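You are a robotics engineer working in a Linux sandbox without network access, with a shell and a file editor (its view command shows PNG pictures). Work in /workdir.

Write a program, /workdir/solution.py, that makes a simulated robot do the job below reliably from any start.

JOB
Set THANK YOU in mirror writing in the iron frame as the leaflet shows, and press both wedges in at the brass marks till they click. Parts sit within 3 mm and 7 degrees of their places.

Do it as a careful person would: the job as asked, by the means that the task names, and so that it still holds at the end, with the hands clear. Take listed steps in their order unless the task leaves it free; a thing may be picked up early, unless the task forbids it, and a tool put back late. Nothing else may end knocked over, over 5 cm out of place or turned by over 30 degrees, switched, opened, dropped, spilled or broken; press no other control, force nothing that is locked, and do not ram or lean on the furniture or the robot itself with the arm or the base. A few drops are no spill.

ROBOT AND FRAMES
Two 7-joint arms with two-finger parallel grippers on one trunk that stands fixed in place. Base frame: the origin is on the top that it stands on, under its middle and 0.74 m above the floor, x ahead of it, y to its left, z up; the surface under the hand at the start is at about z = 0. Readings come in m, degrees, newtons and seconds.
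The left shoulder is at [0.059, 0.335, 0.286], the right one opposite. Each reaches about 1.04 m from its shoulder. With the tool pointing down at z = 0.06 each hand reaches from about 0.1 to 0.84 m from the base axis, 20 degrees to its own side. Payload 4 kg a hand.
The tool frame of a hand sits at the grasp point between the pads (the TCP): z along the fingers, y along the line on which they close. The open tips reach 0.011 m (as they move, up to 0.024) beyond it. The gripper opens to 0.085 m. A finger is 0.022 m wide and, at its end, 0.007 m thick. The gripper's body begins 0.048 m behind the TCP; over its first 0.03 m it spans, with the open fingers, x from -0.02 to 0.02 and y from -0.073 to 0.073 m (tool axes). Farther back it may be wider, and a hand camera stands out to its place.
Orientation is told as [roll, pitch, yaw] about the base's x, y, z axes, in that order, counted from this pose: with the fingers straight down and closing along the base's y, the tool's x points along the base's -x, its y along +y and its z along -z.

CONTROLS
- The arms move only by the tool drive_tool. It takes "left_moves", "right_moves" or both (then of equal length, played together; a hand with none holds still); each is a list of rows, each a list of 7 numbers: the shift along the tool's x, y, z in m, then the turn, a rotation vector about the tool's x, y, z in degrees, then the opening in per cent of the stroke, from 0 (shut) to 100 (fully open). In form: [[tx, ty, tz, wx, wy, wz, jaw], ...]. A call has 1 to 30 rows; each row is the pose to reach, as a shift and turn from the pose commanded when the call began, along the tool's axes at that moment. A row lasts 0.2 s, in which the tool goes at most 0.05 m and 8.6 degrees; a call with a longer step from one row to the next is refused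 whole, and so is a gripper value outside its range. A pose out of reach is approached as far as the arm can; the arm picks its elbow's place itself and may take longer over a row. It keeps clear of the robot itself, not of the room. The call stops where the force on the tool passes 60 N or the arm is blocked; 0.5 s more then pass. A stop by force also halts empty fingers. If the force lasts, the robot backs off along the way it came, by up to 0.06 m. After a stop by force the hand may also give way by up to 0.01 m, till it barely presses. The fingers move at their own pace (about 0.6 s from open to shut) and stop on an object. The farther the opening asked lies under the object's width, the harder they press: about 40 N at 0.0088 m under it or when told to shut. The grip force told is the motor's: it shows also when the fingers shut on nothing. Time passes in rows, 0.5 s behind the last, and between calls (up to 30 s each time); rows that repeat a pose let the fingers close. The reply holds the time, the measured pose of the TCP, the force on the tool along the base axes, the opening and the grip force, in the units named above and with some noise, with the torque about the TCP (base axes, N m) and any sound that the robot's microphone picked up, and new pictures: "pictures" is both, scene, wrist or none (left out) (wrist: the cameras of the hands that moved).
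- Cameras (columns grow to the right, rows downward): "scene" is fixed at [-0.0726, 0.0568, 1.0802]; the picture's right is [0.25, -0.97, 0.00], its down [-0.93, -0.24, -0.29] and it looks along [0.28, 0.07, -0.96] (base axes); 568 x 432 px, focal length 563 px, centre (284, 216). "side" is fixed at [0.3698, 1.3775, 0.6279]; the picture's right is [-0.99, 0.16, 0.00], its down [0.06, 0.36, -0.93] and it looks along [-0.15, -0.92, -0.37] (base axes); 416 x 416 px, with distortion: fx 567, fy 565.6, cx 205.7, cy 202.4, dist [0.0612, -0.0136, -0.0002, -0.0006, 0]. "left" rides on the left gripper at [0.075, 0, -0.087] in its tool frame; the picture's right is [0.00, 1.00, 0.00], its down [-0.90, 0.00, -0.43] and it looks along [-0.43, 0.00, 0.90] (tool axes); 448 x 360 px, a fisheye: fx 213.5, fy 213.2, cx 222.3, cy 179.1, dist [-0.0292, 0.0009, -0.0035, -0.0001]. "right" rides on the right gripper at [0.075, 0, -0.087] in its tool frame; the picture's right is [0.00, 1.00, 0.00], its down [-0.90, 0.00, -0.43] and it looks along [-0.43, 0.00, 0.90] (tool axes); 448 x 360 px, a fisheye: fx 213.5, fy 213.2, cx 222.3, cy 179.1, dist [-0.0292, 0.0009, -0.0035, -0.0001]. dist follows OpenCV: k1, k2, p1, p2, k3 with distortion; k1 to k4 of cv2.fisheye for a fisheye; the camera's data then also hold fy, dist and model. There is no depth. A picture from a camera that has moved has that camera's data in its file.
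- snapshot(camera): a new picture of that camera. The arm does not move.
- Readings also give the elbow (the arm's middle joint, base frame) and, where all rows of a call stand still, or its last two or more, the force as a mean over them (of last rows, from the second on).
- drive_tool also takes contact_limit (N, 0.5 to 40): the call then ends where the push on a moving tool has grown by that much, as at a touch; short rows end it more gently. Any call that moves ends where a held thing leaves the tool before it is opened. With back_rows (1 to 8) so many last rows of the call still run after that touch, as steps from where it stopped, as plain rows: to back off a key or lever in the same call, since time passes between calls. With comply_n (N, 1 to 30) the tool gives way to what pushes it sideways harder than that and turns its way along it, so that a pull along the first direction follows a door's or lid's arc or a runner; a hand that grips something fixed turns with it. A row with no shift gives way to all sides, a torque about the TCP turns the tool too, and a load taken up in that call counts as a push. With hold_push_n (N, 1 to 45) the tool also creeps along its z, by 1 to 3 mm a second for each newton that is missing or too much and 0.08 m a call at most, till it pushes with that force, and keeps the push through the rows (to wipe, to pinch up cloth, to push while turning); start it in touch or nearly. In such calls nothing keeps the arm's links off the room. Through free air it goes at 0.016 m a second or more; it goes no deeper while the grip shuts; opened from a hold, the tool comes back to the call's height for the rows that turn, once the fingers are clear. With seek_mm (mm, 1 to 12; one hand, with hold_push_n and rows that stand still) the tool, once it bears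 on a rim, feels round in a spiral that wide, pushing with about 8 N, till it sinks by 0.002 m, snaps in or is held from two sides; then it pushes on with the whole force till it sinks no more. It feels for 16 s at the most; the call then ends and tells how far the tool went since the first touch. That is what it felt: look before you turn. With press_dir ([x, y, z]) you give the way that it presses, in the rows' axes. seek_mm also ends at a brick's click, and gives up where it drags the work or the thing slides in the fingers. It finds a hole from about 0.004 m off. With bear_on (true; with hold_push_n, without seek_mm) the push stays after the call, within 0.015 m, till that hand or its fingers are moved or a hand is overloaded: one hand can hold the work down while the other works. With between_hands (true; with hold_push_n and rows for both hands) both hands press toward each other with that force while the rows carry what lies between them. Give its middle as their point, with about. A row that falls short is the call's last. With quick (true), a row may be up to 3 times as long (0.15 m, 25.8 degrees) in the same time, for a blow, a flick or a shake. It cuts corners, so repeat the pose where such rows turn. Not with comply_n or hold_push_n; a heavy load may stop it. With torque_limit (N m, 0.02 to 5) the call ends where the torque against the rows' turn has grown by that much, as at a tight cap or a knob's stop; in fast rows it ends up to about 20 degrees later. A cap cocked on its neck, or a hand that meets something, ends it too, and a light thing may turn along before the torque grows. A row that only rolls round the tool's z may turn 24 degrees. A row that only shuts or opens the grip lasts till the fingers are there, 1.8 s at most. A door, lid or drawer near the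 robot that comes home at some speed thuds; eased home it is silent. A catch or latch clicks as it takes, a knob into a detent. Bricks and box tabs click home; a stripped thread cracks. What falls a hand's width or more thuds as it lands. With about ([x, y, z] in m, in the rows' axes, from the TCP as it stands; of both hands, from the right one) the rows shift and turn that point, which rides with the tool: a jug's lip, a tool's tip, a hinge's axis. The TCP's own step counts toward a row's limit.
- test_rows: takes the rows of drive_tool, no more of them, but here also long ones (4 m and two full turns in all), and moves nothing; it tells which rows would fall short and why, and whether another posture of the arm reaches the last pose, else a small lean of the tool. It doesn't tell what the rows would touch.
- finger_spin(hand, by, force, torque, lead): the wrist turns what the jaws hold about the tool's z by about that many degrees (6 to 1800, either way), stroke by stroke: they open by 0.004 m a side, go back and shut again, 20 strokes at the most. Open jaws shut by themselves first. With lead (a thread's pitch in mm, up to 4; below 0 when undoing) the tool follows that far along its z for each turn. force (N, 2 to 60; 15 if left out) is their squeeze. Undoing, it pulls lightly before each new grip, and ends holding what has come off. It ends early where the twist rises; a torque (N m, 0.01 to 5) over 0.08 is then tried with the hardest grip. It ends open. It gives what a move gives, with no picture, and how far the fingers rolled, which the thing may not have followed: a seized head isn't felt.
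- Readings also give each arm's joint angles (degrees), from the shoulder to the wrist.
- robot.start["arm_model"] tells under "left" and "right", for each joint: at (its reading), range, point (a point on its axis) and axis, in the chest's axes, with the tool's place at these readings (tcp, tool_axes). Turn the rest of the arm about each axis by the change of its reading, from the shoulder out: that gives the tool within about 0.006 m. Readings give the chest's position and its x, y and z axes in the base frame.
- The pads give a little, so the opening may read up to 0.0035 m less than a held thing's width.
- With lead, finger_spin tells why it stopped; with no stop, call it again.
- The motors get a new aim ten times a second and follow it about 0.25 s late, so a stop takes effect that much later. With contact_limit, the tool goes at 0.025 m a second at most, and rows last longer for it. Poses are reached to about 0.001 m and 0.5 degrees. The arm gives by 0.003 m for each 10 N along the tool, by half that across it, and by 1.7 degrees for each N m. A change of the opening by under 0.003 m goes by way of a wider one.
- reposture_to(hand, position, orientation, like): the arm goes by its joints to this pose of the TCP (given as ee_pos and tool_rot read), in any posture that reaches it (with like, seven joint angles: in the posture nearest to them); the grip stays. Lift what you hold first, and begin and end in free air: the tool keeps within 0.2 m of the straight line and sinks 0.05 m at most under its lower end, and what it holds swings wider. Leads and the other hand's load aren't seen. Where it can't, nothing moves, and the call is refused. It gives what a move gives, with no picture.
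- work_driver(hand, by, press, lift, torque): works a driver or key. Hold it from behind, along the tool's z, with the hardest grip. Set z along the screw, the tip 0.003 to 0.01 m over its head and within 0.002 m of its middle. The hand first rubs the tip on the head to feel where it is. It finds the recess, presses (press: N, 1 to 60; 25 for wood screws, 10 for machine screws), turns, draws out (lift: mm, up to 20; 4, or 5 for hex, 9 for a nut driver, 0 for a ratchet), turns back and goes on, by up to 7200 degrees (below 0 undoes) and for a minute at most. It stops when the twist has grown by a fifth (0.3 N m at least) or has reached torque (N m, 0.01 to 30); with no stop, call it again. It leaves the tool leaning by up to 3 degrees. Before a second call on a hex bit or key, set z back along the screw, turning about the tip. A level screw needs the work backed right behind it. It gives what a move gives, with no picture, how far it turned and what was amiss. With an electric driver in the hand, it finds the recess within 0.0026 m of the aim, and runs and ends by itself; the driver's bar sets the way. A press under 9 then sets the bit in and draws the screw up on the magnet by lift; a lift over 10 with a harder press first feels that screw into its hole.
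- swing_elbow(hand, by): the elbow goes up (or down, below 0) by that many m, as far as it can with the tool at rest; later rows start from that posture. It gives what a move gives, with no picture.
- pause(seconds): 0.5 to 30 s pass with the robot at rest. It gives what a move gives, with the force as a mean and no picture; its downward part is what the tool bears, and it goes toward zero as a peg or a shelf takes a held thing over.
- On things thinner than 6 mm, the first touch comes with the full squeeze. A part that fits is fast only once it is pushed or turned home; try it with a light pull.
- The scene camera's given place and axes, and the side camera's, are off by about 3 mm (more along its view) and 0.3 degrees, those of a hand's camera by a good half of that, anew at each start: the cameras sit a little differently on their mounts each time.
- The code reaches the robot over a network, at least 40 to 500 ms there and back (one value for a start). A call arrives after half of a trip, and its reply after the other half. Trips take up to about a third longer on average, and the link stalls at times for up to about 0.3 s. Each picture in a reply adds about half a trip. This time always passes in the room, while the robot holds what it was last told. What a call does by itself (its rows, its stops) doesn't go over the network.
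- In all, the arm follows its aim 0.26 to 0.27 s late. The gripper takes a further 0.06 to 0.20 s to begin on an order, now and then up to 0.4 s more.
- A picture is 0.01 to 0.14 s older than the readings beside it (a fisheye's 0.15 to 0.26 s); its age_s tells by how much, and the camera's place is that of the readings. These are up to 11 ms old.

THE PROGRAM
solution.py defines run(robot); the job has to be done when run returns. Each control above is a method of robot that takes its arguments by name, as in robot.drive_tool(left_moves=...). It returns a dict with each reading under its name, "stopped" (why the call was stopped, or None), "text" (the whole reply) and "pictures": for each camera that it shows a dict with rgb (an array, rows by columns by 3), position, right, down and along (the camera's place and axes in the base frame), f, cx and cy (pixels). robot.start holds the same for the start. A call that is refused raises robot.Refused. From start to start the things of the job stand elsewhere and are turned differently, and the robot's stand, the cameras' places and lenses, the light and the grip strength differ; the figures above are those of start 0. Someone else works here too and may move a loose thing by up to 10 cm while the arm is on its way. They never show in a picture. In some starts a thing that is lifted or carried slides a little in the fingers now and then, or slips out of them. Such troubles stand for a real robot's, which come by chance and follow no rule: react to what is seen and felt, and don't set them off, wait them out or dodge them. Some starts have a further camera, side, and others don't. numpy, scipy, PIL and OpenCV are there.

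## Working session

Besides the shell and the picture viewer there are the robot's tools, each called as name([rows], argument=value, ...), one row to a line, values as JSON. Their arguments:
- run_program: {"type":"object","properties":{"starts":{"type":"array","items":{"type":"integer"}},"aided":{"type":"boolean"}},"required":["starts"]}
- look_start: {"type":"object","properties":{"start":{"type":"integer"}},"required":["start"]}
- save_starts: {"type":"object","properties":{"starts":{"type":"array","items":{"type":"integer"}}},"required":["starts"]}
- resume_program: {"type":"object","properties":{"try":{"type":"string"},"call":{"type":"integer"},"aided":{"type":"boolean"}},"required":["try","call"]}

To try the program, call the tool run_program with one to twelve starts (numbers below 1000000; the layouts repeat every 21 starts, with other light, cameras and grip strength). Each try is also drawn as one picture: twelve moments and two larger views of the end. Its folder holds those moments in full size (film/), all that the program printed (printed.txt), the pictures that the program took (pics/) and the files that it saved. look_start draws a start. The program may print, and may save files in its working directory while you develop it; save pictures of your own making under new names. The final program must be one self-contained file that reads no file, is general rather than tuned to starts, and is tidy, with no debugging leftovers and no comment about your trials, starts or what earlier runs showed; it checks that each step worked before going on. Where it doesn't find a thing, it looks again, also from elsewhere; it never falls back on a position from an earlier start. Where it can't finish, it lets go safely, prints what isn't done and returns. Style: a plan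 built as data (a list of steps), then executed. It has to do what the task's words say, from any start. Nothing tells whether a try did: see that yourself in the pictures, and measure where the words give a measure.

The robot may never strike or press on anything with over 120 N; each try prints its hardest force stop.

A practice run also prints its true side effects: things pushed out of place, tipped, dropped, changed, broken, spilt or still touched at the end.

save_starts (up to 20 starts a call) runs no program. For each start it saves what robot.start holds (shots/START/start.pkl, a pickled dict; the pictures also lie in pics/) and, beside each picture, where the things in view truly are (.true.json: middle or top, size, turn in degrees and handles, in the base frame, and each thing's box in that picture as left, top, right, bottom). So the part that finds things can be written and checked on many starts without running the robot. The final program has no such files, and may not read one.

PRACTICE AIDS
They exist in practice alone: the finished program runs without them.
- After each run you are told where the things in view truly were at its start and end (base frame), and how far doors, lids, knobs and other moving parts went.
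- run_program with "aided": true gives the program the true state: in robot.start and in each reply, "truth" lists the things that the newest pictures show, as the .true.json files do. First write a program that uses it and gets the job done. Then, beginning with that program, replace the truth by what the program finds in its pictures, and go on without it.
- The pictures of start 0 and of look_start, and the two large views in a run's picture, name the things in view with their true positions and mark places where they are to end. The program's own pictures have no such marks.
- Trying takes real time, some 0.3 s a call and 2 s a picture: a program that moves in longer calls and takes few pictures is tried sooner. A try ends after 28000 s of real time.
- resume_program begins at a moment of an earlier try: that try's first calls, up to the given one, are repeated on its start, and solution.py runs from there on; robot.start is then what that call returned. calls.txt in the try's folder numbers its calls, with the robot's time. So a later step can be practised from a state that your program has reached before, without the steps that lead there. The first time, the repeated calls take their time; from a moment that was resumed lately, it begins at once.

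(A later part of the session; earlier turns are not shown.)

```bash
        return bool(choices)

    def find_frame(self):
        """Finds the iron frame, draws both arms back and seats both hand cameras by the frame's rim."""
        guesses = frame_guesses(View(self.readings["pictures"]["scene"]))
        for _ in range(3):
            if guesses and guesses[0][0] > 0.05:
                break
            for arm in self.arms:
                arm.move(shifted(arm.pose, 0.05 * (Z - X)))
            pictures = (self.robot.snapshot(camera=camera)["pictures"][camera] for camera in ("scene", *HANDS))
            guesses = sorted(guesses + [guess for picture in pictures for guess in frame_guesses(View(picture))],
                             key=lambda guess: -guess[0])
        if not guesses:
            raise Trouble("the iron frame is not to be seen")
        self.room = Room(guesses[0][1])
        self.finder = Finder(self.room)
        self.park(min(self.arms, key=lambda arm: np.linalg.norm(arm.pose[:3, 3] - SHOULDERS[arm.hand])))

    def calibrate(self, arm):
        """Looks at the frame from four sides; returns the frame's pose and the views."""
        views = []
        for spin, pitch in sorted(zip((-135, -45, 45, 135), (15, 0, 15, 0)),
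                                  reverse=bool(joints_for(arm.hand, arm.pose)[0, 5] > 0)):
            if self.aim(self.room.at(0, 0, RIM), 0.17, [pitch],
                        lambda _, tools, ways: 10 * np.abs(joints_for(arm.hand, tools)[:, 5] - spin), [arm]):
                views.append(arm.look())
        starts = [self.room.frame @ pose((x * MM, y * MM, 0)) for x in (-8, 0, 8) for y in (-8, 0, 8)]
        frame, mount, share = max((fit_rim(views, start) for start in starts), key=lambda fit: fit[2])
        if share < 0.3:
            raise Trouble(f"the {arm.hand} camera does not show the frame's rim")
        for view in views:
            view.frame = view.given @ mount
        arm.mount = arm.mount @ mount
        return frame, views

    def sweep(self, points, arms=None):
        """Views from above of points on the table."""
        points, views = list(points), []
        while points:
            nearest = min(range(len(points)), key=lambda k: np.linalg.norm(points[k] - self.arm.pose[:3, 3]))
            if self.aim(points.pop(nearest), 0.25, (5, 15, 25), arms=arms):
                views.append(self.arm.look())
        return views

    def share_of(self, arm, points):
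        """The points that lie better for this arm than for the other."""
        def awkward(one, point):
            return abs(np.linalg.norm(point[:2] - SHOULDERS[one.hand][:2]) - 0.38)
        return [point for point in points if min(self.arms, key=lambda one: awkward(one, point)) is arm]

    def survey(self, shift=0.0):
        """Looks over the whole table and adds the parts that are not known yet."""
        points = [self.room.at(x + shift, y + shift, 0) for x in (-0.27, -0.09, 0.09, 0.27) for y in (-0.16, 0.09)]
        views, frames = [], []
        for arm in sorted(self.arms, key=lambda arm: arm in self.parked):
            if not self.surveyed:
                frame, close = self.calibrate(arm)
                frames.append(frame)
                self.room.frame, views = blend(frames[0], frame, 0.5), views + close
            views += self.sweep(self.share_of(arm, points), [arm])
        self.room.locate_leaflet(views)
        for view in views:
            self.room.hide_leaflet(view)
        self.parts += self.finder.discover(views, self.parts, TABLE)
        self.surveyed = True

    def search(self, place, reach=0.13):
        """Looks for parts that are not known round a place; tells whether there are any."""
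        views = self.sweep([place * (1, 1, 0)])
        for view in views:
            self.room.hide_leaflet(view)
        area = [np.clip((middle - reach, middle + reach), *limits) for middle, limits in zip(self.room.local(place), TABLE)]
        found = self.finder.discover(views, self.parts, area) if views else []
        self.parts += found
        return bool(found)

    def replace_part(self, part, new):
        self.parts = self.others(part) + ([new] if new else [])
        return new

    def inspect(self, part):
        """Looks at a part from several sides until it is clear what it is and how it lies."""
        views, reading = [], None

        def variety(arm, tools, ways):
            known = [unit(view.eye - part.place) for view in views]
            facing = 250 * ways @ reading.pose[:3, 2] if reading and kind_of(part.name) == "block" else 0
            return 500 * np.max([ways @ way for way in known], axis=0) - facing if known else 0

        while len(views) < 5 and self.aim(part.place, 0.165, (-25, -10, 15, 45, 60) if views else (-10, 15, 40), variety):
            views.append(self.look())
            if len(views) >= 2:
                reading = self.finder.read(kind_of(part.name), part.place, heading(part.pose[:, 0]), views,
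                                           self.others(part), thorough=True)
                if reading and (reading.misfit > 0.6 or reading.misfit < 0.3 and reading.lead > 0.35):
                    break
        if reading is None or reading.misfit > 0.45:
            self.replace_part(part, None)
            self.search(part.place)
            raise Trouble(f"the {kind_of(part.name)} is not as it was seen")
        return self.replace_part(part, replace(reading, studied=True))

    # ---- taking and putting

    def setting_hold(self, part, tools, goals):
        """A hold from among these that takes a part straight to its goal, or None."""
        choices, width = [], 2 * part.shape.half[1]
        for arm, goal, gap in itertools.product(self.arms, goals, (6 * MM, 3 * MM)):
            obstacles = self.obstacles(arm)
            room = leeway(arm.hand, part.pose @ tools, width, gap, hover_height(part.pose, part.shape),
                          obstacles[:2], obstacles[2:])
            costs = (self.effort(arm, part.pose @ tools) + self.effort(arm, goal @ tools) / 2
                     + 100 * np.maximum(5 - room / MM, 0))
            good = (room > 1.5 * MM) & reachable(arm.hand, goal @ tools) & reachable(arm.hand, lifted(goal @ tools, 0.06))
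            choices += [(costs[k], Hold(arm, tools[k], width, gap, goal)) for k in np.flatnonzero(good)]
        return min(choices, key=lambda choice: choice[0], default=(0, None))[1]

    def free_spots(self, part):
        """Open places on the board or the table, the handiest first."""
        reach = 60 * MM if part.name == "bar" else 22 * MM
        points = plane(self.room.frame, np.arange(-0.36, 0.37, 0.015), np.arange(-0.26, 0.13, 0.015)).reshape(-1, 3)
        spots = np.array([pose(point + self.room.level(point) * Z, self.room.frame[:3, :3]) for point in points])
        x, y, _ = np.abs(self.room.local(points) - (*np.mean(BOARD, axis=1) * MM, 0)).T
        edge = np.abs(np.maximum(x - np.ptp(BOARD[0]) / 2 * MM, y - np.ptp(BOARD[1]) / 2 * MM))
        things = self.room.fixtures()[2:] + [other.box for other in self.others(part)]
        room = clearance(spots, [slab(np.eye(4), (-30, 30), (-30, 30), (0, 60))], things)
        costs = np.linalg.norm(points - part.place, axis=1) + np.linalg.norm(points - self.room.frame[:3, 3], axis=1) - 8 * room
        good = (room > 2 * MM) & (edge > min(reach, 35 * MM))
        return spots[good][np.argsort(costs[good])]

    def resting_goal(self, part, hold, rest, spots):
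        """A pose on an open spot in which this hold can leave a part resting so, or None."""
        arm, height = hold.arm, np.abs(rest[2]) @ part.shape.half
        obstacles = [box for box in self.obstacles(arm) if box[0] is not part.pose]
        for spot in spots[:60:4]:
            goals = np.array([spot @ pose(height * Z, turn(Z, yaw) @ rest) for yaw in range(0, 360, 15)])
            tools = goals @ hold.tool
            room = leeway(arm.hand, tools, hold.width, 5 * MM, hover_height(goals[0], part.shape), obstacles[:2], obstacles[2:])
            own = clearance(goals, [(np.eye(4), part.shape.half)], obstacles[2:])
            level = [all(self.room.level(corner) == spot[2, 3] for corner in box_corners(goal, part.shape.half + 6 * MM))
                     for goal in goals]
            good = (room > 3.9 * MM) & (own > 20 * MM) & level
            if good.any():
                swing = np.abs(joints_for(arm.hand, tools) - joints_for(arm.hand, part.pose @ hold.tool)).max(1)
                return goals[good][np.argmin((swing + self.effort(arm, tools) / 2)[good])]
        return None

    def turning_hold(self, part):
        """A hold that brings a part to an open spot, as near to upright as it can; or None."""
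        height, flat_ground, choices = hover_height(part.pose, part.shape), self.room.ground()[:1], []
        for (width, tools, firmness), arm, gap in itertools.product(all_grips(part), self.arms, (6 * MM, 3 * MM)):
            obstacles = self.obstacles(arm)
            room = leeway(arm.hand, part.pose @ tools, width, gap, height, obstacles[:2], obstacles[2:])
            tools, worth = tools[room > 0], (firmness + 0.2 * np.minimum(room / MM, 5))[room > 0]
            if not len(tools):
                continue
            worth -= self.effort(arm, part.pose @ tools) / 800 + 0.5 * (1 + (part.pose @ tools)[:, 2, 2]) ** 2
            for rest in REST_TURNS:
                ends = pose(np.abs(rest[2]) @ part.shape.half * Z, rest) @ tools
                good = (np.abs(ends[:, 2, 1]) < 0.1) & (ends[:, 2, 2] < -0.45)
                good[good] = clearance(ends[good], hand_boxes(width), flat_ground) > 1.5 * MM
                scores = worth - 0.5 * (1 + ends[:, 2, 2]) ** 2 - flips_left(part.name, rest)
                choices += [(scores[k], Hold(arm, tools[k], width, gap), rest)
                            for k in sorted(np.flatnonzero(good), key=lambda k: -scores[k])[:4]]
        spots = self.free_spots(part)
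        for _, hold, rest in sorted(choices, key=lambda choice: -choice[0])[:30]:
            hold.goal = self.resting_goal(part, hold, rest, spots)
            if hold.goal is not None:
                return hold
        return None

    def approach(self, part, hold):
        """Hovers over a part and looks once more; returns the part as it is now seen."""
        hold.arm.asked = max(hold.width + 2 * hold.gap, 60 * MM)
        self.go(hold.arm, lifted(part.pose @ hold.tool, hover_height(part.pose, part.shape)))
        view = self.look()
        seen = self.finder.refit(part, view, self.others(part))
        if seen is None:
            return part
        if seen.misfit > 0.35 or apart(seen.pose, part.pose)[0] > 4 * MM or apart(seen.pose, part.pose)[1] > 8:
            self.replace_part(part, None)
            self.search(part.place)
            raise Trouble(f"the {kind_of(part.name)} has moved")
        if not part.studied:
            seen = self.finder.read(kind_of(part.name), seen.place, heading(seen.pose[:, 0]), seen.views, self.others(part))
            if seen and (differ(part, seen) or not seen.plain):
                self.replace_part(part, seen)
                raise Trouble(f"the {kind_of(part.name)} looks different from near by")
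            seen = seen and self.finder.refit(part, view, self.others(part))
        return self.replace_part(part, seen or part)

    def take(self, part, hold):
        """Grips a part and lifts it."""
        part, arm = self.approach(part, hold), hold.arm
        tool, height = part.pose @ hold.tool, hover_height(part.pose, part.shape)
        arm.asked = hold.width + 2 * hold.gap
        arm.move(lifted(tool, height - 25 * MM))
        blocked = arm.feel(lifted(tool, 5 * MM), 4, step=5 * MM) or arm.feel(tool, 4, step=2.5 * MM)
        if blocked and apart(arm.pose, tool)[0] > 2 * MM:
            arm.move(lifted(tool, height))
            part.studied = part.lead = 0
            raise Trouble(f"the fingers met something over the {kind_of(part.name)}")
        arm.set_fingers(0)
        if not -4 * MM < arm.width - hold.width < 1.5 * MM:
            missed = arm.width
            arm.set_fingers(max(missed, hold.width) + 2 * hold.gap)
            arm.move(lifted(tool, height))
            part.studied = part.lead = 0
            raise Trouble(f"the fingers shut to {missed / MM:.0f} mm on the {kind_of(part.name)}")
        self.replace_part(part, None)
        arm.load, arm.grip = part, inverse(hold.tool)
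        arm.grip[[0, 2], 3] = carry(inverse(arm.pose), part.place)[[0, 2]]
        arm.move(lifted(arm.pose, height))

    def check_grip(self):
        """Looks at the held part and corrects how it is thought to sit in the fingers."""
        arm, view = self.arm, self.look()
        tool, shape = arm.pose, arm.load.shape
        patches = self.finder.patches([view], shape, tool @ arm.grip, self.parts, margin=12 * MM)
        if arm.width < 4 * MM:
            raise Trouble(f"the {kind_of(arm.load.name)} has slipped out")
        if not patches:
            return
        scale = np.degrees(MM / shape.radius)

        def placed(values):
            return tool @ pose(arm.grip[:3, 3] + (values[0] * MM, 0, values[1] * MM), turn(Y, values[2] * scale) @ arm.grip[:3, :3])

        seen = descend(patches, shape, placed, 3, COARSE + SHARP, prior=0.05)
        if misfit(patches, shape, seen) < 0.7 * misfit(patches, shape, tool @ arm.grip):
            arm.grip = inverse(tool) @ seen

    def bring(self, goal, height):
        """Carries the held part to a height over a pose."""
        self.go(self.arm, shifted(goal @ inverse(self.arm.grip), height * Z))
        self.check_grip()

    def let_go(self, gap, height=55 * MM):
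        """Opens the fingers and draws them up; returns the part where it was left."""
        arm = self.arm
        part = Part(arm.load.name, arm.pose @ arm.grip)
        arm.set_fingers(2 * np.abs(arm.grip[1, :3]) @ part.shape.half + 2 * gap)
        arm.load = None
        self.parts.append(part)
        arm.move(lifted(arm.pose, 12 * MM), step=8 * MM)
        arm.move(lifted(arm.pose, height - 12 * MM))
        return part

    def put_down(self, goal):
        """Stands the held part on an open spot and looks how it came to rest."""
        arm, height = self.arm, hover_height(goal, self.arm.load.shape)
        self.bring(goal, 45 * MM)
        tool = goal @ inverse(arm.grip)
        arm.move(shifted(tool, 30 * MM * Z))
        if not arm.feel(shifted(tool, 4 * MM * Z), 3, step=5 * MM):
            arm.feel(shifted(tool, -5 * MM * Z), 2, step=MM)
        part = self.let_go(6 * MM, height)
        arm.set_fingers(STROKE)
        seen = self.finder.read(kind_of(part.name), part.place, heading(part.pose[:, 0]), [self.look()], self.others(part))
        self.replace_part(part, seen if seen and seen.plain else part)
EOF
python - <<'EOF'
s=open('/workdir/src/f_parts.py').read()
s=s.replace('''    views: list = field(default_factory=list)
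''','''    views: list = field(default_factory=list)
    studied: bool = False  # it has been looked at closely from several sides
''')
s=s.replace('''for same in symmetries(self.name))


def fit_of''','''for same in symmetries(self.name))

    @property
    def upright(self):
        return self.flat and self.tilt < 3

    @property
    def plain(self):
        """Whether it clearly stands upright."""
        return self.upright and self.misfit < 0.28 and self.lead > (0.25 if kind_of(self.name) == "block" else 0.15)


def fit_of''')
open('/workdir/src/f_parts.py','w').write(s)
EOF
cat > src/i_job.py <<'EOF'


# ---------------------------------------------------------------- the job

ROWS = (("K", "N", "A", "H", "T"), ("heart", "U", "O", "Y", "heart"))  # from the left, seen from the brass marks
ATTEMPTS = 8


@dataclass(frozen=True)
class Step:
    """One part to be set, with the middle of its place in the frame's axes."""
    action: str
    name: str
    x: float
    y: float
    depth: float  # how far down from its top the fingers may hold it

    def __str__(self):
        return f"{self.action.replace('_', ' ')} ({self.name} at {self.x / MM:.0f}, {self.y / MM:.0f} mm)"


def build_plan():
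    """The leaflet's steps in their order: a row, a bar, a row, a bar, the wedges."""
    plan, far = [], INNER[1]
    for row, block_depth, bar_depth in zip(ROWS, (10 * MM, 7.5 * MM), (8 * MM, 4.5 * MM)):
        left = -INNER[0]
        for name in row:
            half = SHAPES[name].half
            action = "close_row" if left + 3 * half[0] > INNER[0] else "set_block"
            plan.append(Step(action, name, left + half[0], far - half[1], block_depth))
            left += 2 * half[0]
        far -= 2 * SHAPES[row[0]].half[1]
        plan.append(Step("set_bar", "bar", 0.0, far - SHAPES["bar"].half[1], bar_depth))
        far -= 2 * SHAPES["bar"].half[1]
    return plan + [Step("set_wedge", "wedge", x, (far - INNER[1]) / 2, 9 * MM) for x in MARKS]


class Job:
    def __init__(self, robot):
        self.shop = Shop(robot)
        self.done = {}

    def place_of(self, step):
        return self.shop.room.frame @ pose((step.x, step.y, FLOOR + SHAPES[step.name].half[2]))

    def along(self, x=0.0, y=0.0, z=0.0):
        """A shift in mm along the frame's axes."""
        return self.shop.room.frame[:3, :3] @ (x, y, z) * MM

    def held(self):
        """Where the held part is, in mm along the frame's axes."""
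        arm = self.shop.arm
        return self.shop.room.local((arm.pose @ arm.grip)[:3, 3]) / MM

    # ---- fetching

    def choose(self, name):
        """The loose part to work on next in order to get one of this name upright."""
        shop = self.shop
        for attempt in range(3):
            loose = [part for part in shop.parts if part not in self.done.values() and kind_of(part.name) == kind_of(name)]
            known = [part for part in loose if part.plain or part.studied and part.tilt < 45]
            wanted = [part for part in known if part.name == name] or [part for part in loose if part not in known]
            if wanted:
                return min(wanted, key=lambda part: (part.name != name, part.studied and not part.upright,
                                                     np.linalg.norm(part.place - shop.room.frame[:3, 3])))
            shop.parts = list(self.done.values())
            shop.survey(shift=(0, 0.03, -0.03)[attempt])
        return None

    def fetch(self, step):
        """Takes the part for a step, after turning it upright if need be; returns the pose it is to end in."""
        shop, half = self.shop, SHAPES[step.name].half
        offset = 3.5 * MM * (kind_of(step.name) == "block")
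        for _ in range(16):
            part = self.choose(step.name)
            if part is None:
                raise LookupError(f"no {step.name} is to be found")
            if not (part.plain or part.studied):
                shop.inspect(part)
                continue
            hold = None
            for same in symmetries(step.name) if part.upright and part.name == step.name else []:
                if (part.pose[:3, :3] @ same)[2, 2] > 0 and hold is None:
                    tools = np.array([pose(rotation=same) @ grip_pose(2 * half[1], way * Y, -Z, (offset, 0, half[2] - step.depth))
                                      for way in (1, -1)])
                    hold = shop.setting_hold(part, tools, [self.place_of(step) @ pose(rotation=same.T)])
            if hold:
                shop.take(part, hold)
                return hold.goal
            hold = shop.turning_hold(part)
            if hold is None:
                raise Trouble(f"there is no way to grip the {kind_of(part.name)}")
            shop.take(part, hold)
            shop.put_down(hold.goal)
        raise Trouble(f"the {step.name} does not come upright")

    # ---- setting

    def lower(self, goal, what):
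        """Brings the held part straight down to a pose, where it must meet nothing."""
        arm = self.shop.arm
        tool = goal @ inverse(arm.grip)
        arm.move(shifted(tool, (38 * MM + arm.load.shape.half[2] + 4 * MM - goal[2, 3]) * Z))
        if arm.feel(tool, 3, step=3 * MM) and arm.pose[2, 3] > tool[2, 3] + 2 * MM:
            raise Trouble(f"the {what} met something on its way down")

    def slide(self, force, x=0.0, y=0.0, z=0.0):
        """Moves the hand by up to so many mm along the frame's axes; tells whether it met this force."""
        arm = self.shop.arm
        return arm.feel(shifted(arm.pose, self.along(x, y, z)), force, step=MM)

    def set_block(self, step, goal):
        self.shop.bring(goal, 40 * MM)
        self.lower(shifted(goal, self.along(4, -2.5, 2)), "block")
        self.slide(2, y=5)
        self.slide(3, x=-8, y=-0.3)
        self.slide(3, z=-6)
        return self.shop.let_go(2 * MM)

    def close_row(self, step, goal):
        """The last block pushes the row together from over the rim and goes down along its neighbour."""
        self.shop.bring(goal, 40 * MM)
        self.lower(shifted(goal, self.along(4, -1.5, 14.5)), "block")
        for lean in (0.6, 1.2, 0.0, 1.8):
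            self.slide(4, x=-8)
            arm = self.shop.arm
            arm.move(shifted(arm.pose, self.along(x=-lean)))
            self.slide(10, z=-20)
            if self.held()[2] < goal[2, 3] / MM + 2:
                self.slide(3, y=3)
                return self.shop.let_go(2 * MM)
            arm.move(shifted(arm.pose, self.along(x=1.5, z=goal[2, 3] / MM + 14.5 - self.held()[2])))
        raise Trouble("the last block does not go into the row")

    def set_bar(self, step, goal):
        """The bar goes in left end first, clear of the row, and is then pushed up to it."""
        shop, arm, half = self.shop, self.shop.arm, SHAPES["bar"].half
        cramped = step.y < -20 * MM
        y, rise = (-INNER[1] + half[1] + 3 * MM, 7 * MM) if cramped else (step.y - 18 * MM, 4 * MM)
        level = shifted(goal, self.along((half[0] - INNER[0]) / MM, (y - step.y) / MM, rise / MM))
        pivot = shop.room.frame @ pose((-INNER[0], y, RIM))
        dip = pivot @ pose(rotation=turn(Y, -6)) @ inverse(pivot)
        shop.bring(level, 40 * MM)
        self.lower(shifted(dip @ level, self.along(x=4)), "bar")
        for lean in (0.3, 1.0, -0.4):
            if cramped:
                self.slide(1.5, y=-6)
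                arm.move(shifted(arm.pose, self.along(y=1.5)))
            self.slide(2, x=-8)
            dipped = arm.pose
            flat = shifted(inverse(dip) @ dipped, self.along(x=-lean))
            if not arm.feel(flat, 3, step=0.6 * MM) or apart(arm.pose, flat)[1] < 1:
                break
            arm.move(shifted(dipped, self.along(x=2, y=1)))
        else:
            raise Trouble("the bar does not go between the frame's sides")
        if not cramped:
            self.slide(3, z=-8)
        y = self.held()[1] * MM
        part = shop.let_go(2 * MM, 20 * MM)
        self.push_bar(step, y)
        return part

    def push_bar(self, step, y):
        """Pushes a bar from this place up to its row with the shut fingers, just over the rim."""
        arm, half = self.shop.arm, SHAPES["bar"].half
        tool = pose(self.shop.room.at(0, y - half[1] - 9.5 * MM, RIM + tip(0)), arm.pose[:3, :3])
        tool = resting(CUBE, tool, tool[2, 3] - CUBE.half[2])
        arm.asked = 0
        arm.move(shifted(tool, 20 * MM * Z))
        arm.move(shifted(tool, 6 * MM * Z))
        arm.feel(shifted(tool, -2 * MM * Z), 2, step=MM)
        travel = (step.y - y) / MM + 3.5
        if not self.slide(8, y=travel - 3, z=0.3):
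            self.slide(8, y=6)
        arm.move(shifted(arm.pose, self.along(y=-2, z=2)))
        arm.move(lifted(arm.pose, 50 * MM))

    def set_wedge(self, step, goal):
        shop, arm = self.shop, self.shop.arm
        shop.bring(goal, 40 * MM)
        self.lower(shifted(goal, self.along(z=12)), "wedge")
        self.slide(6, z=-14)
        part = shop.let_go(3 * MM, 20 * MM)
        arm.set_fingers(0)
        top = pose(goal[:3, 3] + (SHAPES["wedge"].half[2] + tip(0)) * Z, arm.pose[:3, :3])
        arm.move(pose((*top[:2, 3], arm.pose[2, 3]), top[:3, :3]))
        arm.feel(top, 3, step=3 * MM)
        for force in (15, 25, 40):
            self.slide(force, z=-15)
        arm.move(lifted(arm.pose, 50 * MM))
        return part

    # ---- checking

    def check(self, step, part):
        """Looks whether a part that was just set is in its place."""
        shop, goal = self.shop, self.place_of(step)
        shop.arm.set_fingers(STROKE)
        seen = shop.finder.refit(Part(step.name, goal), shop.look(), shop.others(part))
        if seen and seen.misfit < 0.35 and apart(seen.pose, goal)[0] < 2.5 * MM and apart(seen.pose, goal)[1] < 5:
            self.done[step] = shop.replace_part(part, seen)
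            return
        shop.replace_part(part, None)
        shop.search(goal[:3, 3])
        raise Trouble(f"the {step.name} is not in its place")

    def recover(self):
        """After a trouble: puts down what the hand still holds, or looks for what it has lost."""
        shop, arm = self.shop, self.shop.arm
        part, tool = arm.load, arm.pose
        if part and arm.width < 4 * MM:
            arm.load = None
        arm.move(lifted(tool, max(0.1 - tool[2, 3], 5 * MM)))
        if arm.load:
            part = replace(part, pose=arm.pose @ arm.grip)
            rest = max(REST_TURNS, key=lambda rest: rest[2] @ part.pose[2, :3])
            goal = shop.resting_goal(part, Hold(arm, inverse(arm.grip), arm.width, 0), rest, shop.free_spots(part))
            if goal is not None:
                shop.put_down(goal)
        elif part:
            shop.search(tool[:3, 3], reach=0.18)

    def carry_out(self, step):
        for _ in range(ATTEMPTS):
            try:
                goal = self.fetch(step)
                self.check(step, getattr(self, step.action)(step, goal))
                return True
            except Trouble as trouble:
                print(f"{step}: {trouble}")
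                self.recover()
        return False


def run(robot):
    job, plan = Job(robot), build_plan()
    job.shop.find_frame()
    job.shop.survey()
    for step in plan:
        if not job.carry_out(step):
            break
    job.shop.park(job.shop.arm)
    for step in plan:
        if step not in job.done:
            print(f"not done: {step}")
EOF
cat > dev/trace.py <<'EOF'
"""dev wrapper: logs every call, keeps all views and the shop's state for offline study"""
import sys,time,pickle,functools,traceback,types; sys.path.insert(0,'/workdir/dev')
import numpy as np
import core as C
from core import *
out=None; RD={}; VIEWS=[]; JOB=[]; T0=time.time(); STATES=[]
def P(*a): print(f"{RD.get('time_s',0):6.1f}",*a,file=out,flush=True)
def loc(p): return np.round(JOB[0].shop.room.local(np.asarray(p))*1e3,1).tolist() if JOB and JOB[0].shop.room else np.round(p,3).tolist()
def fmt(x):
    if isinstance(x,Part): return f"<{x.name} {loc(x.place)} yaw{heading((inverse(JOB[0].shop.room.frame)@x.pose)[:,0]):.1f} t{x.tilt:.0f}{'' if x.flat else ' lean'} m{x.misfit:.2f} l{x.lead:.2f}>"
    if isinstance(x,Hold): return f"<{x.arm.hand} w{x.width*1e3:.0f} g{x.gap*1e3:.0f} a{np.round(x.tool[:3,2],2).tolist()} p{np.round(x.tool[:3,3]*1e3).tolist()} ->{fmt(x.goal)}>"
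    if isinstance(x,np.ndarray) and x.shape==(4,4): return f"{loc(x[:3,3])}"
    if isinstance(x,np.ndarray) and x.shape==(3,): return f"{loc(x)}"
    if isinstance(x,Step): return str(x)
    if isinstance(x,Arm): return x.hand
    if isinstance(x,View): return f"v{x.number}"
    if isinstance(x,(list,tuple)): return '['+' '.join(map(fmt,x))+']' if len(x)<20 else '[..]'
    if isinstance(x,float): return f'{x:.4g}'
    return str(x)[:60] if not isinstance(x,np.ndarray) else '[arr]'
def wrap_(cls,name,show=None,before=False):
    f=getattr(cls,name)
    @functools.wraps(f)
    def g(self,*a,**k):
        t=time.time()
        if before: P('>',name,*map(fmt,a if show is None else [a[i] for i in show if i<len(a)]))
        r=f(self,*a,**k)
        if not before or r is not None: P(' ',name,*([] if before else map(fmt,a if show is None else [a[i] for i in show if i<len(a)])),'=',fmt(r),f'({time.time()-t:.1f}s)')
        return r
    setattr(cls,name,g)
class Bot:
    def __init__(s,r): s.r=r; s.start=r.start; s.Refused=r.Refused; s.n=0; s.quiet=False
    def __getattr__(s,name):
        def call(**k):
            L=getattr(s.r,name)(**k); s.n+=1; RD.update(L)
            if name not in('snapshot','pause'):
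                h=k.get('hand') or ('left' if 'left_moves' in k else 'right')
                ex={q:v for q,v in L.items() if q not in s.start and 'allow' not in q and 'mean' not in q and q not in('truth','pictures')}
                rows=k.get(h+'_moves',[]); st=L['stopped'] or ''
                st='TOUCH' if 'contact' in st.lower() or 'touch' in st.lower() and len(st)>1000 else st
                F=np.round(JOB[0].shop.room.frame[:3,:3].T@L[h+'_force'],1).tolist() if JOB and JOB[0].shop.room else ''
                P(f"    #{s.n} {name[:5]} {h[0]} n{len(rows)} c{k.get('contact_limit','')} {loc(L[h+'_ee_pos'])} w{L[h+'_width']*1e3:.1f} F{F}",st,ex or '')
            return L
        return call
_init=View.__init__
def init(self,picture,mount=np.eye(4),hidden=()):
    _init(self,picture,mount,hidden); self.number=len(VIEWS)
    VIEWS.append(dict(pic=picture,view=self,hidden=hidden,truth=RD.get('truth'),t=RD.get('time_s')))
View.__init__=init
_ji=Job.__init__
def ji(self,robot): JOB[:]=[self]; _ji(self,robot)
Job.__init__=ji
for n in ('inspect','search','take','put_down','park','survey'): wrap_(Shop,n,before=True)
wrap_(Shop,'setting_hold',[0]); wrap_(Shop,'turning_hold',[0]); wrap_(Shop,'let_go',[]); wrap_(Arm,'look',[])
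wrap_(Finder,'discover',[]); wrap_(Finder,'refit',[0,1]); wrap_(Job,'carry_out',before=True); wrap_(Job,'recover',before=True)
_read=Finder.read; _disc=Finder.discover; IN=[0]
def read(self,kind,place,yaw,views,known,thorough=False):
    t=time.time(); r=_read(self,kind,place,yaw,views,known,thorough)
    if not IN[0]: P('  read',kind,'thorough' if thorough else '',[v.number for v in views][-5:],fmt(r),f'({time.time()-t:.1f}s)')
    return r
def disc(self,*a):
    IN[0]=1
    try: return _disc(self,*a)
    finally: IN[0]=0
Finder.read=read; Finder.discover=disc
_cg=Shop.check_grip
def cg(self):
    g=self.arm.grip.copy(); r=_cg(self); h=self.arm.grip; STATES.append(('grip',len(VIEWS)-1,self.arm.load and self.arm.load.name,self.arm.pose,g,h))
    P('  grip',np.round((h-g)[:3,3]*1e3,1).tolist(),np.round(turn_vector(h[:3,:3]@g[:3,:3].T),1).tolist()); return r
Shop.check_grip=cg
_lk=Arm.look
def lk(self):
    v=_lk(self); VIEWS[v.number]['parts']=[(p.name,p.pose.copy()) for p in JOB[0].shop.parts]; return v
Arm.look=lk
def run(robot):
    global out,T0
    out=open('dev.txt','w'); T0=time.time(); VIEWS.clear(); STATES.clear(); RD.clear(); JOB.clear()
    def say(*a): P('!!',*a); print(f"{RD.get('time_s',0):.0f}",*a)
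    C.print=say
    try: C.run(Bot(robot))
    except BaseException: P(traceback.format_exc()); print(traceback.format_exc()[-600:])
    s=JOB[0].shop
    for d in VIEWS: d['mount']=inverse(d['view'].given)@d['view'].frame; del d['view']
    pickle.dump(dict(views=VIEWS,states=STATES,frame=s.room and s.room.frame,leaflet=s.room and s.room.leaflet),open('log.pkl','wb'))
    print('real',round(time.time()-T0),'views',len(VIEWS))
EOF
python dev/build.py; echo "import sys; sys.path.insert(0,'/workdir/dev')
from trace_ import run" > solution.py; mv dev/trace.py dev/trace_.py; cd dev; python -c "
import trace_
from core import *
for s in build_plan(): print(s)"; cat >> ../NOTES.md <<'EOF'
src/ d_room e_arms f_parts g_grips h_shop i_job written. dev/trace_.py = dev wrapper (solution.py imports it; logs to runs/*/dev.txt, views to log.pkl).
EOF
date
```

```text
1767 lines
set block (K at -44, 30 mm)
set block (N at -22, 30 mm)
set block (A at 0, 30 mm)
set block (H at 23, 30 mm)
close row (T at 44, 30 mm)
set bar (bar at 0, 11 mm)
set block (heart at -44, -7 mm)
set block (U at -23, -7 mm)
set block (O at -1, -7 mm)
set block (Y at 21, -7 mm)
close row (heart at 44, -7 mm)
set bar (bar at 0, -26 mm)
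set wedge (wedge at -28, -37 mm)
set wedge (wedge at 28, -37 mm)
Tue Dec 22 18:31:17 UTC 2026
```

run_program(starts=[0], aided=true)

```text
start 0: the program ran to its end; ended at 2458 s after 1835 calls; force stops 0; side effects: none; picture: runs/008_start0/film.png
truly, at the start (base frame, m): letter t block middle [0.13, 0.24, 0.012], turned 66.0 degrees; letter h block middle [0.458, 0.284, 0.011], turned -152.0 degrees; letter a block middle [0.245, 0.225, 0.021], turned 42.0 degrees; letter n block middle [0.176, 0.129, 0.015], turned -77.0 degrees; letter k block middle [0.115, 0.163, 0.012], turned 122.0 degrees; spacing bar middle [0.379, 0.349, 0.016], turned 7.0 degrees; heart block middle [0.4, -0.001, 0.021], turned -159.0 degrees; letter y block middle [0.204, -0.042, 0.021], turned 61.0 degrees; letter o block middle [0.389, 0.286, 0.021], turned 115.0 degrees; letter u block middle [0.212, 0.322, 0.021], turned -143.0 degrees; heart block middle [0.284, -0.161, 0.021], turned -156.0 degrees; spacing bar middle [0.42, -0.169, 0.016], turned 3.0 degrees; brass wedge middle [0.344, 0.218, 0.023], turned -162.0 degrees; brass wedge middle [0.393, 0.105, 0.023], turned -155.0 degrees; iron type frame middle [0.298, 0.109, 0.017], turned -90.0 degrees; type setting leaflet middle [0.573, 0.109, 0.133], turned -90.0 degrees
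truly, at the end (base frame, m): letter t block middle [0.13, 0.24, 0.012], turned 66.0 degrees; letter h block middle [0.414, 0.214, 0.02], turned 162.0 degrees; letter a block middle [0.328, 0.108, 0.026], turned -90.0 degrees; letter n block middle [0.328, 0.131, 0.026], turned -90.0 degrees; letter k block middle [0.328, 0.153, 0.026], turned -90.0 degrees; spacing bar middle [0.379, 0.349, 0.016], turned 7.0 degrees; heart block middle [0.4, -0.001, 0.021], turned -159.0 degrees; letter y block middle [0.204, -0.042, 0.021], turned 61.0 degrees; letter o block middle [0.389, 0.286, 0.021], turned 115.0 degrees; letter u block middle [0.212, 0.322, 0.021], turned -143.0 degrees; heart block middle [0.284, -0.161, 0.021], turned -156.0 degrees; spacing bar middle [0.42, -0.169, 0.016], turned 3.0 degrees; brass wedge middle [0.344, 0.218, 0.023], turned -162.0 degrees; brass wedge middle [0.393, 0.105, 0.023], turned -155.0 degrees; letter r block middle [0.233, -0.136, 0.021], turned -90.0 degrees; letter e block middle [0.293, 0.354, 0.021], turned -90.0 degrees
566 set block (H at 23, 30 mm): the H does not come upright
833 set block (H at 23, 30 mm): the H does not come upright
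1096 set block (H at 23, 30 mm): the H does not come upright
1360 set block (H at 23, 30 mm): the H does not come upright
1629 set block (H at 23, 30 mm): the H does not come upright
1900 set block (H at 23, 30 mm): the H does not come upright
2178 set block (H at 23, 30 mm): the H does not come upright
2452 set block (H at 23, 30 mm): the H does not come upright
2458 not done: set block (H at 23, 30 mm)
2458 not done: close row (T at 44, 30 mm)
2458 not done: set bar (bar at 0, 11 mm)
2458 not done: set block (heart at -44, -7 mm)
2458 not done: set block (U at -23, -7 mm)
2458 not done: set block (O at -1, -7 mm)
2458 not done: set block (Y at 21, -7 mm)
2458 not done: close row (heart at 44, -7 mm)
2458 not done: set bar (bar at 0, -26 mm)
2458 not done: set wedge (wedge at -28, -37 mm)
2458 not done: set wedge (wedge at 28, -37 mm)
real 2576 views 353
```

```bash
cd /workdir && wc -l src/*.py dev/*.py && cat src/a_geometry.py src/b_shapes.py
```

```text
    85 src/a_geometry.py
   107 src/b_shapes.py
   224 src/c_pictures.py
   225 src/d_room.py
   178 src/e_arms.py
   286 src/f_parts.py
    78 src/g_grips.py
   337 src/h_shop.py
   247 src/i_job.py
     5 dev/build.py
    28 dev/cal1.py
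    10 dev/cal2.py
    44 dev/cal3.py
    45 dev/colstat.py
  1767 dev/core.py
    15 dev/data.py
    72 dev/exp1.py
    56 dev/exp2.py
    38 dev/explib.py
    28 dev/geo.py
    18 dev/glyph1.py
    32 dev/glyph2.py
    19 dev/glyph3.py
     8 dev/shapes_tmp.py
    12 dev/sheet.py
    14 dev/t2.py
    19 dev/t_cal.py
    48 dev/t_find.py
     8 dev/t_frame.py
    84 dev/trace_.py
    13 dev/truth.py
     6 dev/up.py
  4156 total
import copy
import itertools
from dataclasses import dataclass, field, replace

import cv2
import numpy as np
from scipy import ndimage
from scipy.optimize import least_squares
from scipy.spatial.transform import Rotation

MM = 0.001
X, Y, Z = np.eye(3)
HANDS = ("left", "right")


# ---------------------------------------------------------------- geometry

def turn(axis, degrees):
    """Rotation matrix about a unit axis."""
    return cv2.Rodrigues(np.radians(degrees) * np.asarray(axis, float))[0]


def turn_vector(rotation):
    """Rotation vector of a matrix, in degrees."""
    return Rotation.from_matrix(rotation).as_rotvec(degrees=True)


def pose(place=(0, 0, 0), rotation=np.eye(3)):
    result = np.eye(4)
    result[:3, :3] = rotation
    result[:3, 3] = place
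    return result


def inverse(frame):
    return pose(-frame[:3, :3].T @ frame[:3, 3], frame[:3, :3].T)


def carry(frame, points):
    """Points given in a frame, expressed in that frame's parent."""
    return np.asarray(points) @ frame[:3, :3].T + frame[:3, 3]


def shifted(frame, shift):
    return pose(frame[:3, 3] + shift, frame[:3, :3])


def nudge(vector):
    """Pose from three shifts in mm and three turns in degrees."""
    return pose(np.asarray(vector[:3]) * MM, cv2.Rodrigues(np.radians(vector[3:6]))[0])


def unit(vector):
    return vector / (np.linalg.norm(vector, axis=-1, keepdims=True) + 1e-12)


def angle_between(a, b):
    return np.degrees(np.arccos(np.clip(unit(a) @ unit(b), -1, 1)))


def heading(vector):
    return np.degrees(np.arctan2(vector[1], vector[0]))


def wrap(degrees):
    return (degrees + 180) % 360 - 180


def apart(a, b):
    """Distance and angle between two poses."""
    cosine = (np.trace(a[:3, :3].T @ b[:3, :3]) - 1) / 2
    return np.linalg.norm(a[:3, 3] - b[:3, 3]), np.degrees(np.arccos(np.clip(cosine, -1, 1)))


def blend(a, b, share):
    rotation = cv2.Rodrigues(share * np.radians(turn_vector(a[:3, :3].T @ b[:3, :3])))[0]
    return pose(a[:3, 3] + share * (b[:3, 3] - a[:3, 3]), a[:3, :3] @ rotation)


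FINGERS_DOWN = np.diag([-1.0, 1.0, -1.0])


def hand_turn(yaw, pitch=0.0):
    """Tool axes at this yaw; a pitch above 0 leans the hand so that its camera rises."""
    return turn(Z, yaw) @ turn(Y, pitch) @ FINGERS_DOWN


# ---------------------------------------------------------------- the things of the job

RELIEF = 2.0 * MM  # how far a letter stands out of its block

# Warmth and greenness of each material over its brightness, and how far the light may shift them.
TINTS = {
    "wood": ((0.47, 0.04), (0.17, 0.04)),
    "ink": ((-0.45, -0.30), (0.20, 0.12)),
    "red": ((0.80, -0.50), (0.20, 0.12)),
    "bar": ((0.55, -0.15), (0.20, 0.05)),
    "brass": ((0.95, 0.20), (0.30, 0.12)),
    "any": ((0.47, 0.0), (0.03, 0.0)),
}


class Shape:
    """A solid as flat faces. A face is (loops of points, outward normal, material, shade);
    faces with the same shade are drawn in one colour."""

    def __init__(self, size, body, relief=(), coloured=True):
        self.half = np.asarray(size) / 2
        self.radius = np.linalg.norm(self.half)
        self.corners = np.array(list(itertools.product((-1, 1), repeat=3))) * self.half
        self.coloured, self.body_faces = coloured, len(body)
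        faces = [*body, *relief]
        loops = [np.asarray(loop, float) for face in faces for loop in face[0]]
        spans = iter(np.split(np.arange(sum(map(len, loops))), np.cumsum([len(loop) for loop in loops])))
        self.points = np.vstack(loops)
        self.loops = [[next(spans) for _ in face[0]] for face in faces]
        self.normals = np.array([face[1] for face in faces])
        self.offsets = np.array([np.dot(face[1], face[0][0][0]) for face in faces])
        materials = {face[3]: face[2] for face in faces}
        self.shades = [list(materials).index(face[3]) + 1 for face in faces]
        self.tints = np.array([TINTS[material] for material in materials.values()])


def prism(loops, low, high, material, shade=None, axes=np.eye(3)):
    """The faces of an outline (anticlockwise, its holes clockwise) drawn out along the third axis."""
    def lifted(loop, height):
        return np.column_stack([loop, np.full(len(loop), height)]) @ axes

    faces = []
    for loop in loops:
        lower, upper = lifted(loop, low), lifted(loop, high)
        for k in range(len(loop)):
            normal = unit(np.cross(lower[k] - lower[k - 1], axes[2]))
            faces.append(([[lower[k - 1], lower[k], upper[k], upper[k - 1]]], normal, material, shade or len(faces)))
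    if shade is None:
        faces.append(([lifted(loop, low) for loop in loops], -axes[2], material, "foot"))
    return faces + [([lifted(loop, high) for loop in loops], axes[2], material, (material, "top"))]


def rectangle(width, depth, x=0.0, y=0.0):
    return np.array([(-1, -1), (1, -1), (1, 1), (-1, 1)]) * (width / 2, depth / 2) + (x, y)


def box(size, material, coloured=True):
    return Shape(size, prism([rectangle(*size[:2])], -size[2] / 2, size[2] / 2, material), coloured=coloured)


def arc(x, y, width, height, start, end, count):
    angles = np.radians(np.linspace(start, end, count))
    return list(zip(x + width * np.cos(angles), y + height * np.sin(angles)))


# Width of each block in mm and the outline of its sign as it prints, in hundredths of the sign's size.
SIGNS = {
    "T": (20, [[(38, 0), (62, 0), (62, 84), (100, 84), (100, 100), (0, 100), (0, 84), (38, 84)]]),
    "H": (22, [[(0, 0), (25, 0), (25, 42), (75, 42), (75, 0), (100, 0), (100, 100), (75, 100), (75, 59),
                (25, 59), (25, 100), (0, 100)]]),
    "A": (23, [[(0, 0), (21, 0), (31, 26), (69, 26), (79, 0), (100, 0), (63, 100), (37, 100)],
               [(35, 41), (50, 84), (65, 41)]]),
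    "N": (21, [[(0, 0), (22, 0), (22, 76), (72, 0), (100, 0), (100, 100), (78, 100), (78, 24), (28, 100), (0, 100)]]),
    "K": (23, [[(0, 0), (22, 0), (22, 36), (35, 46), (74, 0), (100, 0), (51, 58), (96, 100), (70, 100), (22, 55),
                (22, 100), (0, 100)]]),
    "Y": (23, [[(39, 0), (61, 0), (61, 41), (100, 100), (76, 100), (50, 58), (24, 100), (0, 100), (39, 41)]]),
    "O": (22, [arc(50, 50, 51, 51, 0, 337.5, 16), arc(50, 50, 29, 35, 360, 30, 12)]),
    "U": (21, [[*arc(50, 36, 50, 37, 180, 360, 7), (100, 100), (76, 100), *arc(50, 36, 26, 21, 360, 180, 5),
                (24, 100), (0, 100)]]),
    "E": (20, [[(0, 0), (100, 0), (100, 16), (26, 16), (26, 43), (91, 43), (91, 59), (26, 59), (26, 84), (96, 84),
                (96, 100), (0, 100)]]),
    "R": (21, [[(0, 0), (23, 0), (23, 38), (49, 38), (74, 0), (100, 0), (71, 42), *arc(60, 71, 34, 29, -50, 90, 5),
                (0, 100)], [(23, 54), (23, 84), *arc(56, 69, 15, 15, 90, -90, 4)]]),
    "heart": (22, [[(50, 11), *arc(73, 68, 27, 19, -35, 140, 6), (50, 78), *arc(27, 68, 27, 19, 40, 215, 6)]]),
}


def block(name):
    """A type block: x across the sign, y up the sign, which stands mirrored on top."""
    width, outline = SIGNS[name]
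    size = np.array([width, 25, 23]) * MM
    shoulder = size[2] / 2 - RELIEF
    loops = [(np.array(loop[::-1]) / 100 - 0.5) * (3.6 - width, 21.6) * MM for loop in outline]
    paint = "red" if name == "heart" else "ink"
    return Shape(size, prism([rectangle(*size[:2])], -size[2] / 2, shoulder, "wood"),
                 prism(loops, shoulder, size[2] / 2, paint, shade="flank"))


def wedge():
    """A brass wedge: x along it, its thin foot down."""
    profile = np.array([(-2.2, -14), (2.2, -14), (4.5, -6), (4.5, 14), (-4.5, 14), (-4.5, -6)]) * MM
    return Shape(np.array([24, 9, 28]) * MM, prism([profile], -12 * MM, 12 * MM, "brass", axes=np.array([Y, Z, X])))


SHAPES = {**{name: block(name) for name in SIGNS}, "bar": box(np.array([109, 12, 14]) * MM, "bar"), "wedge": wedge()}
```

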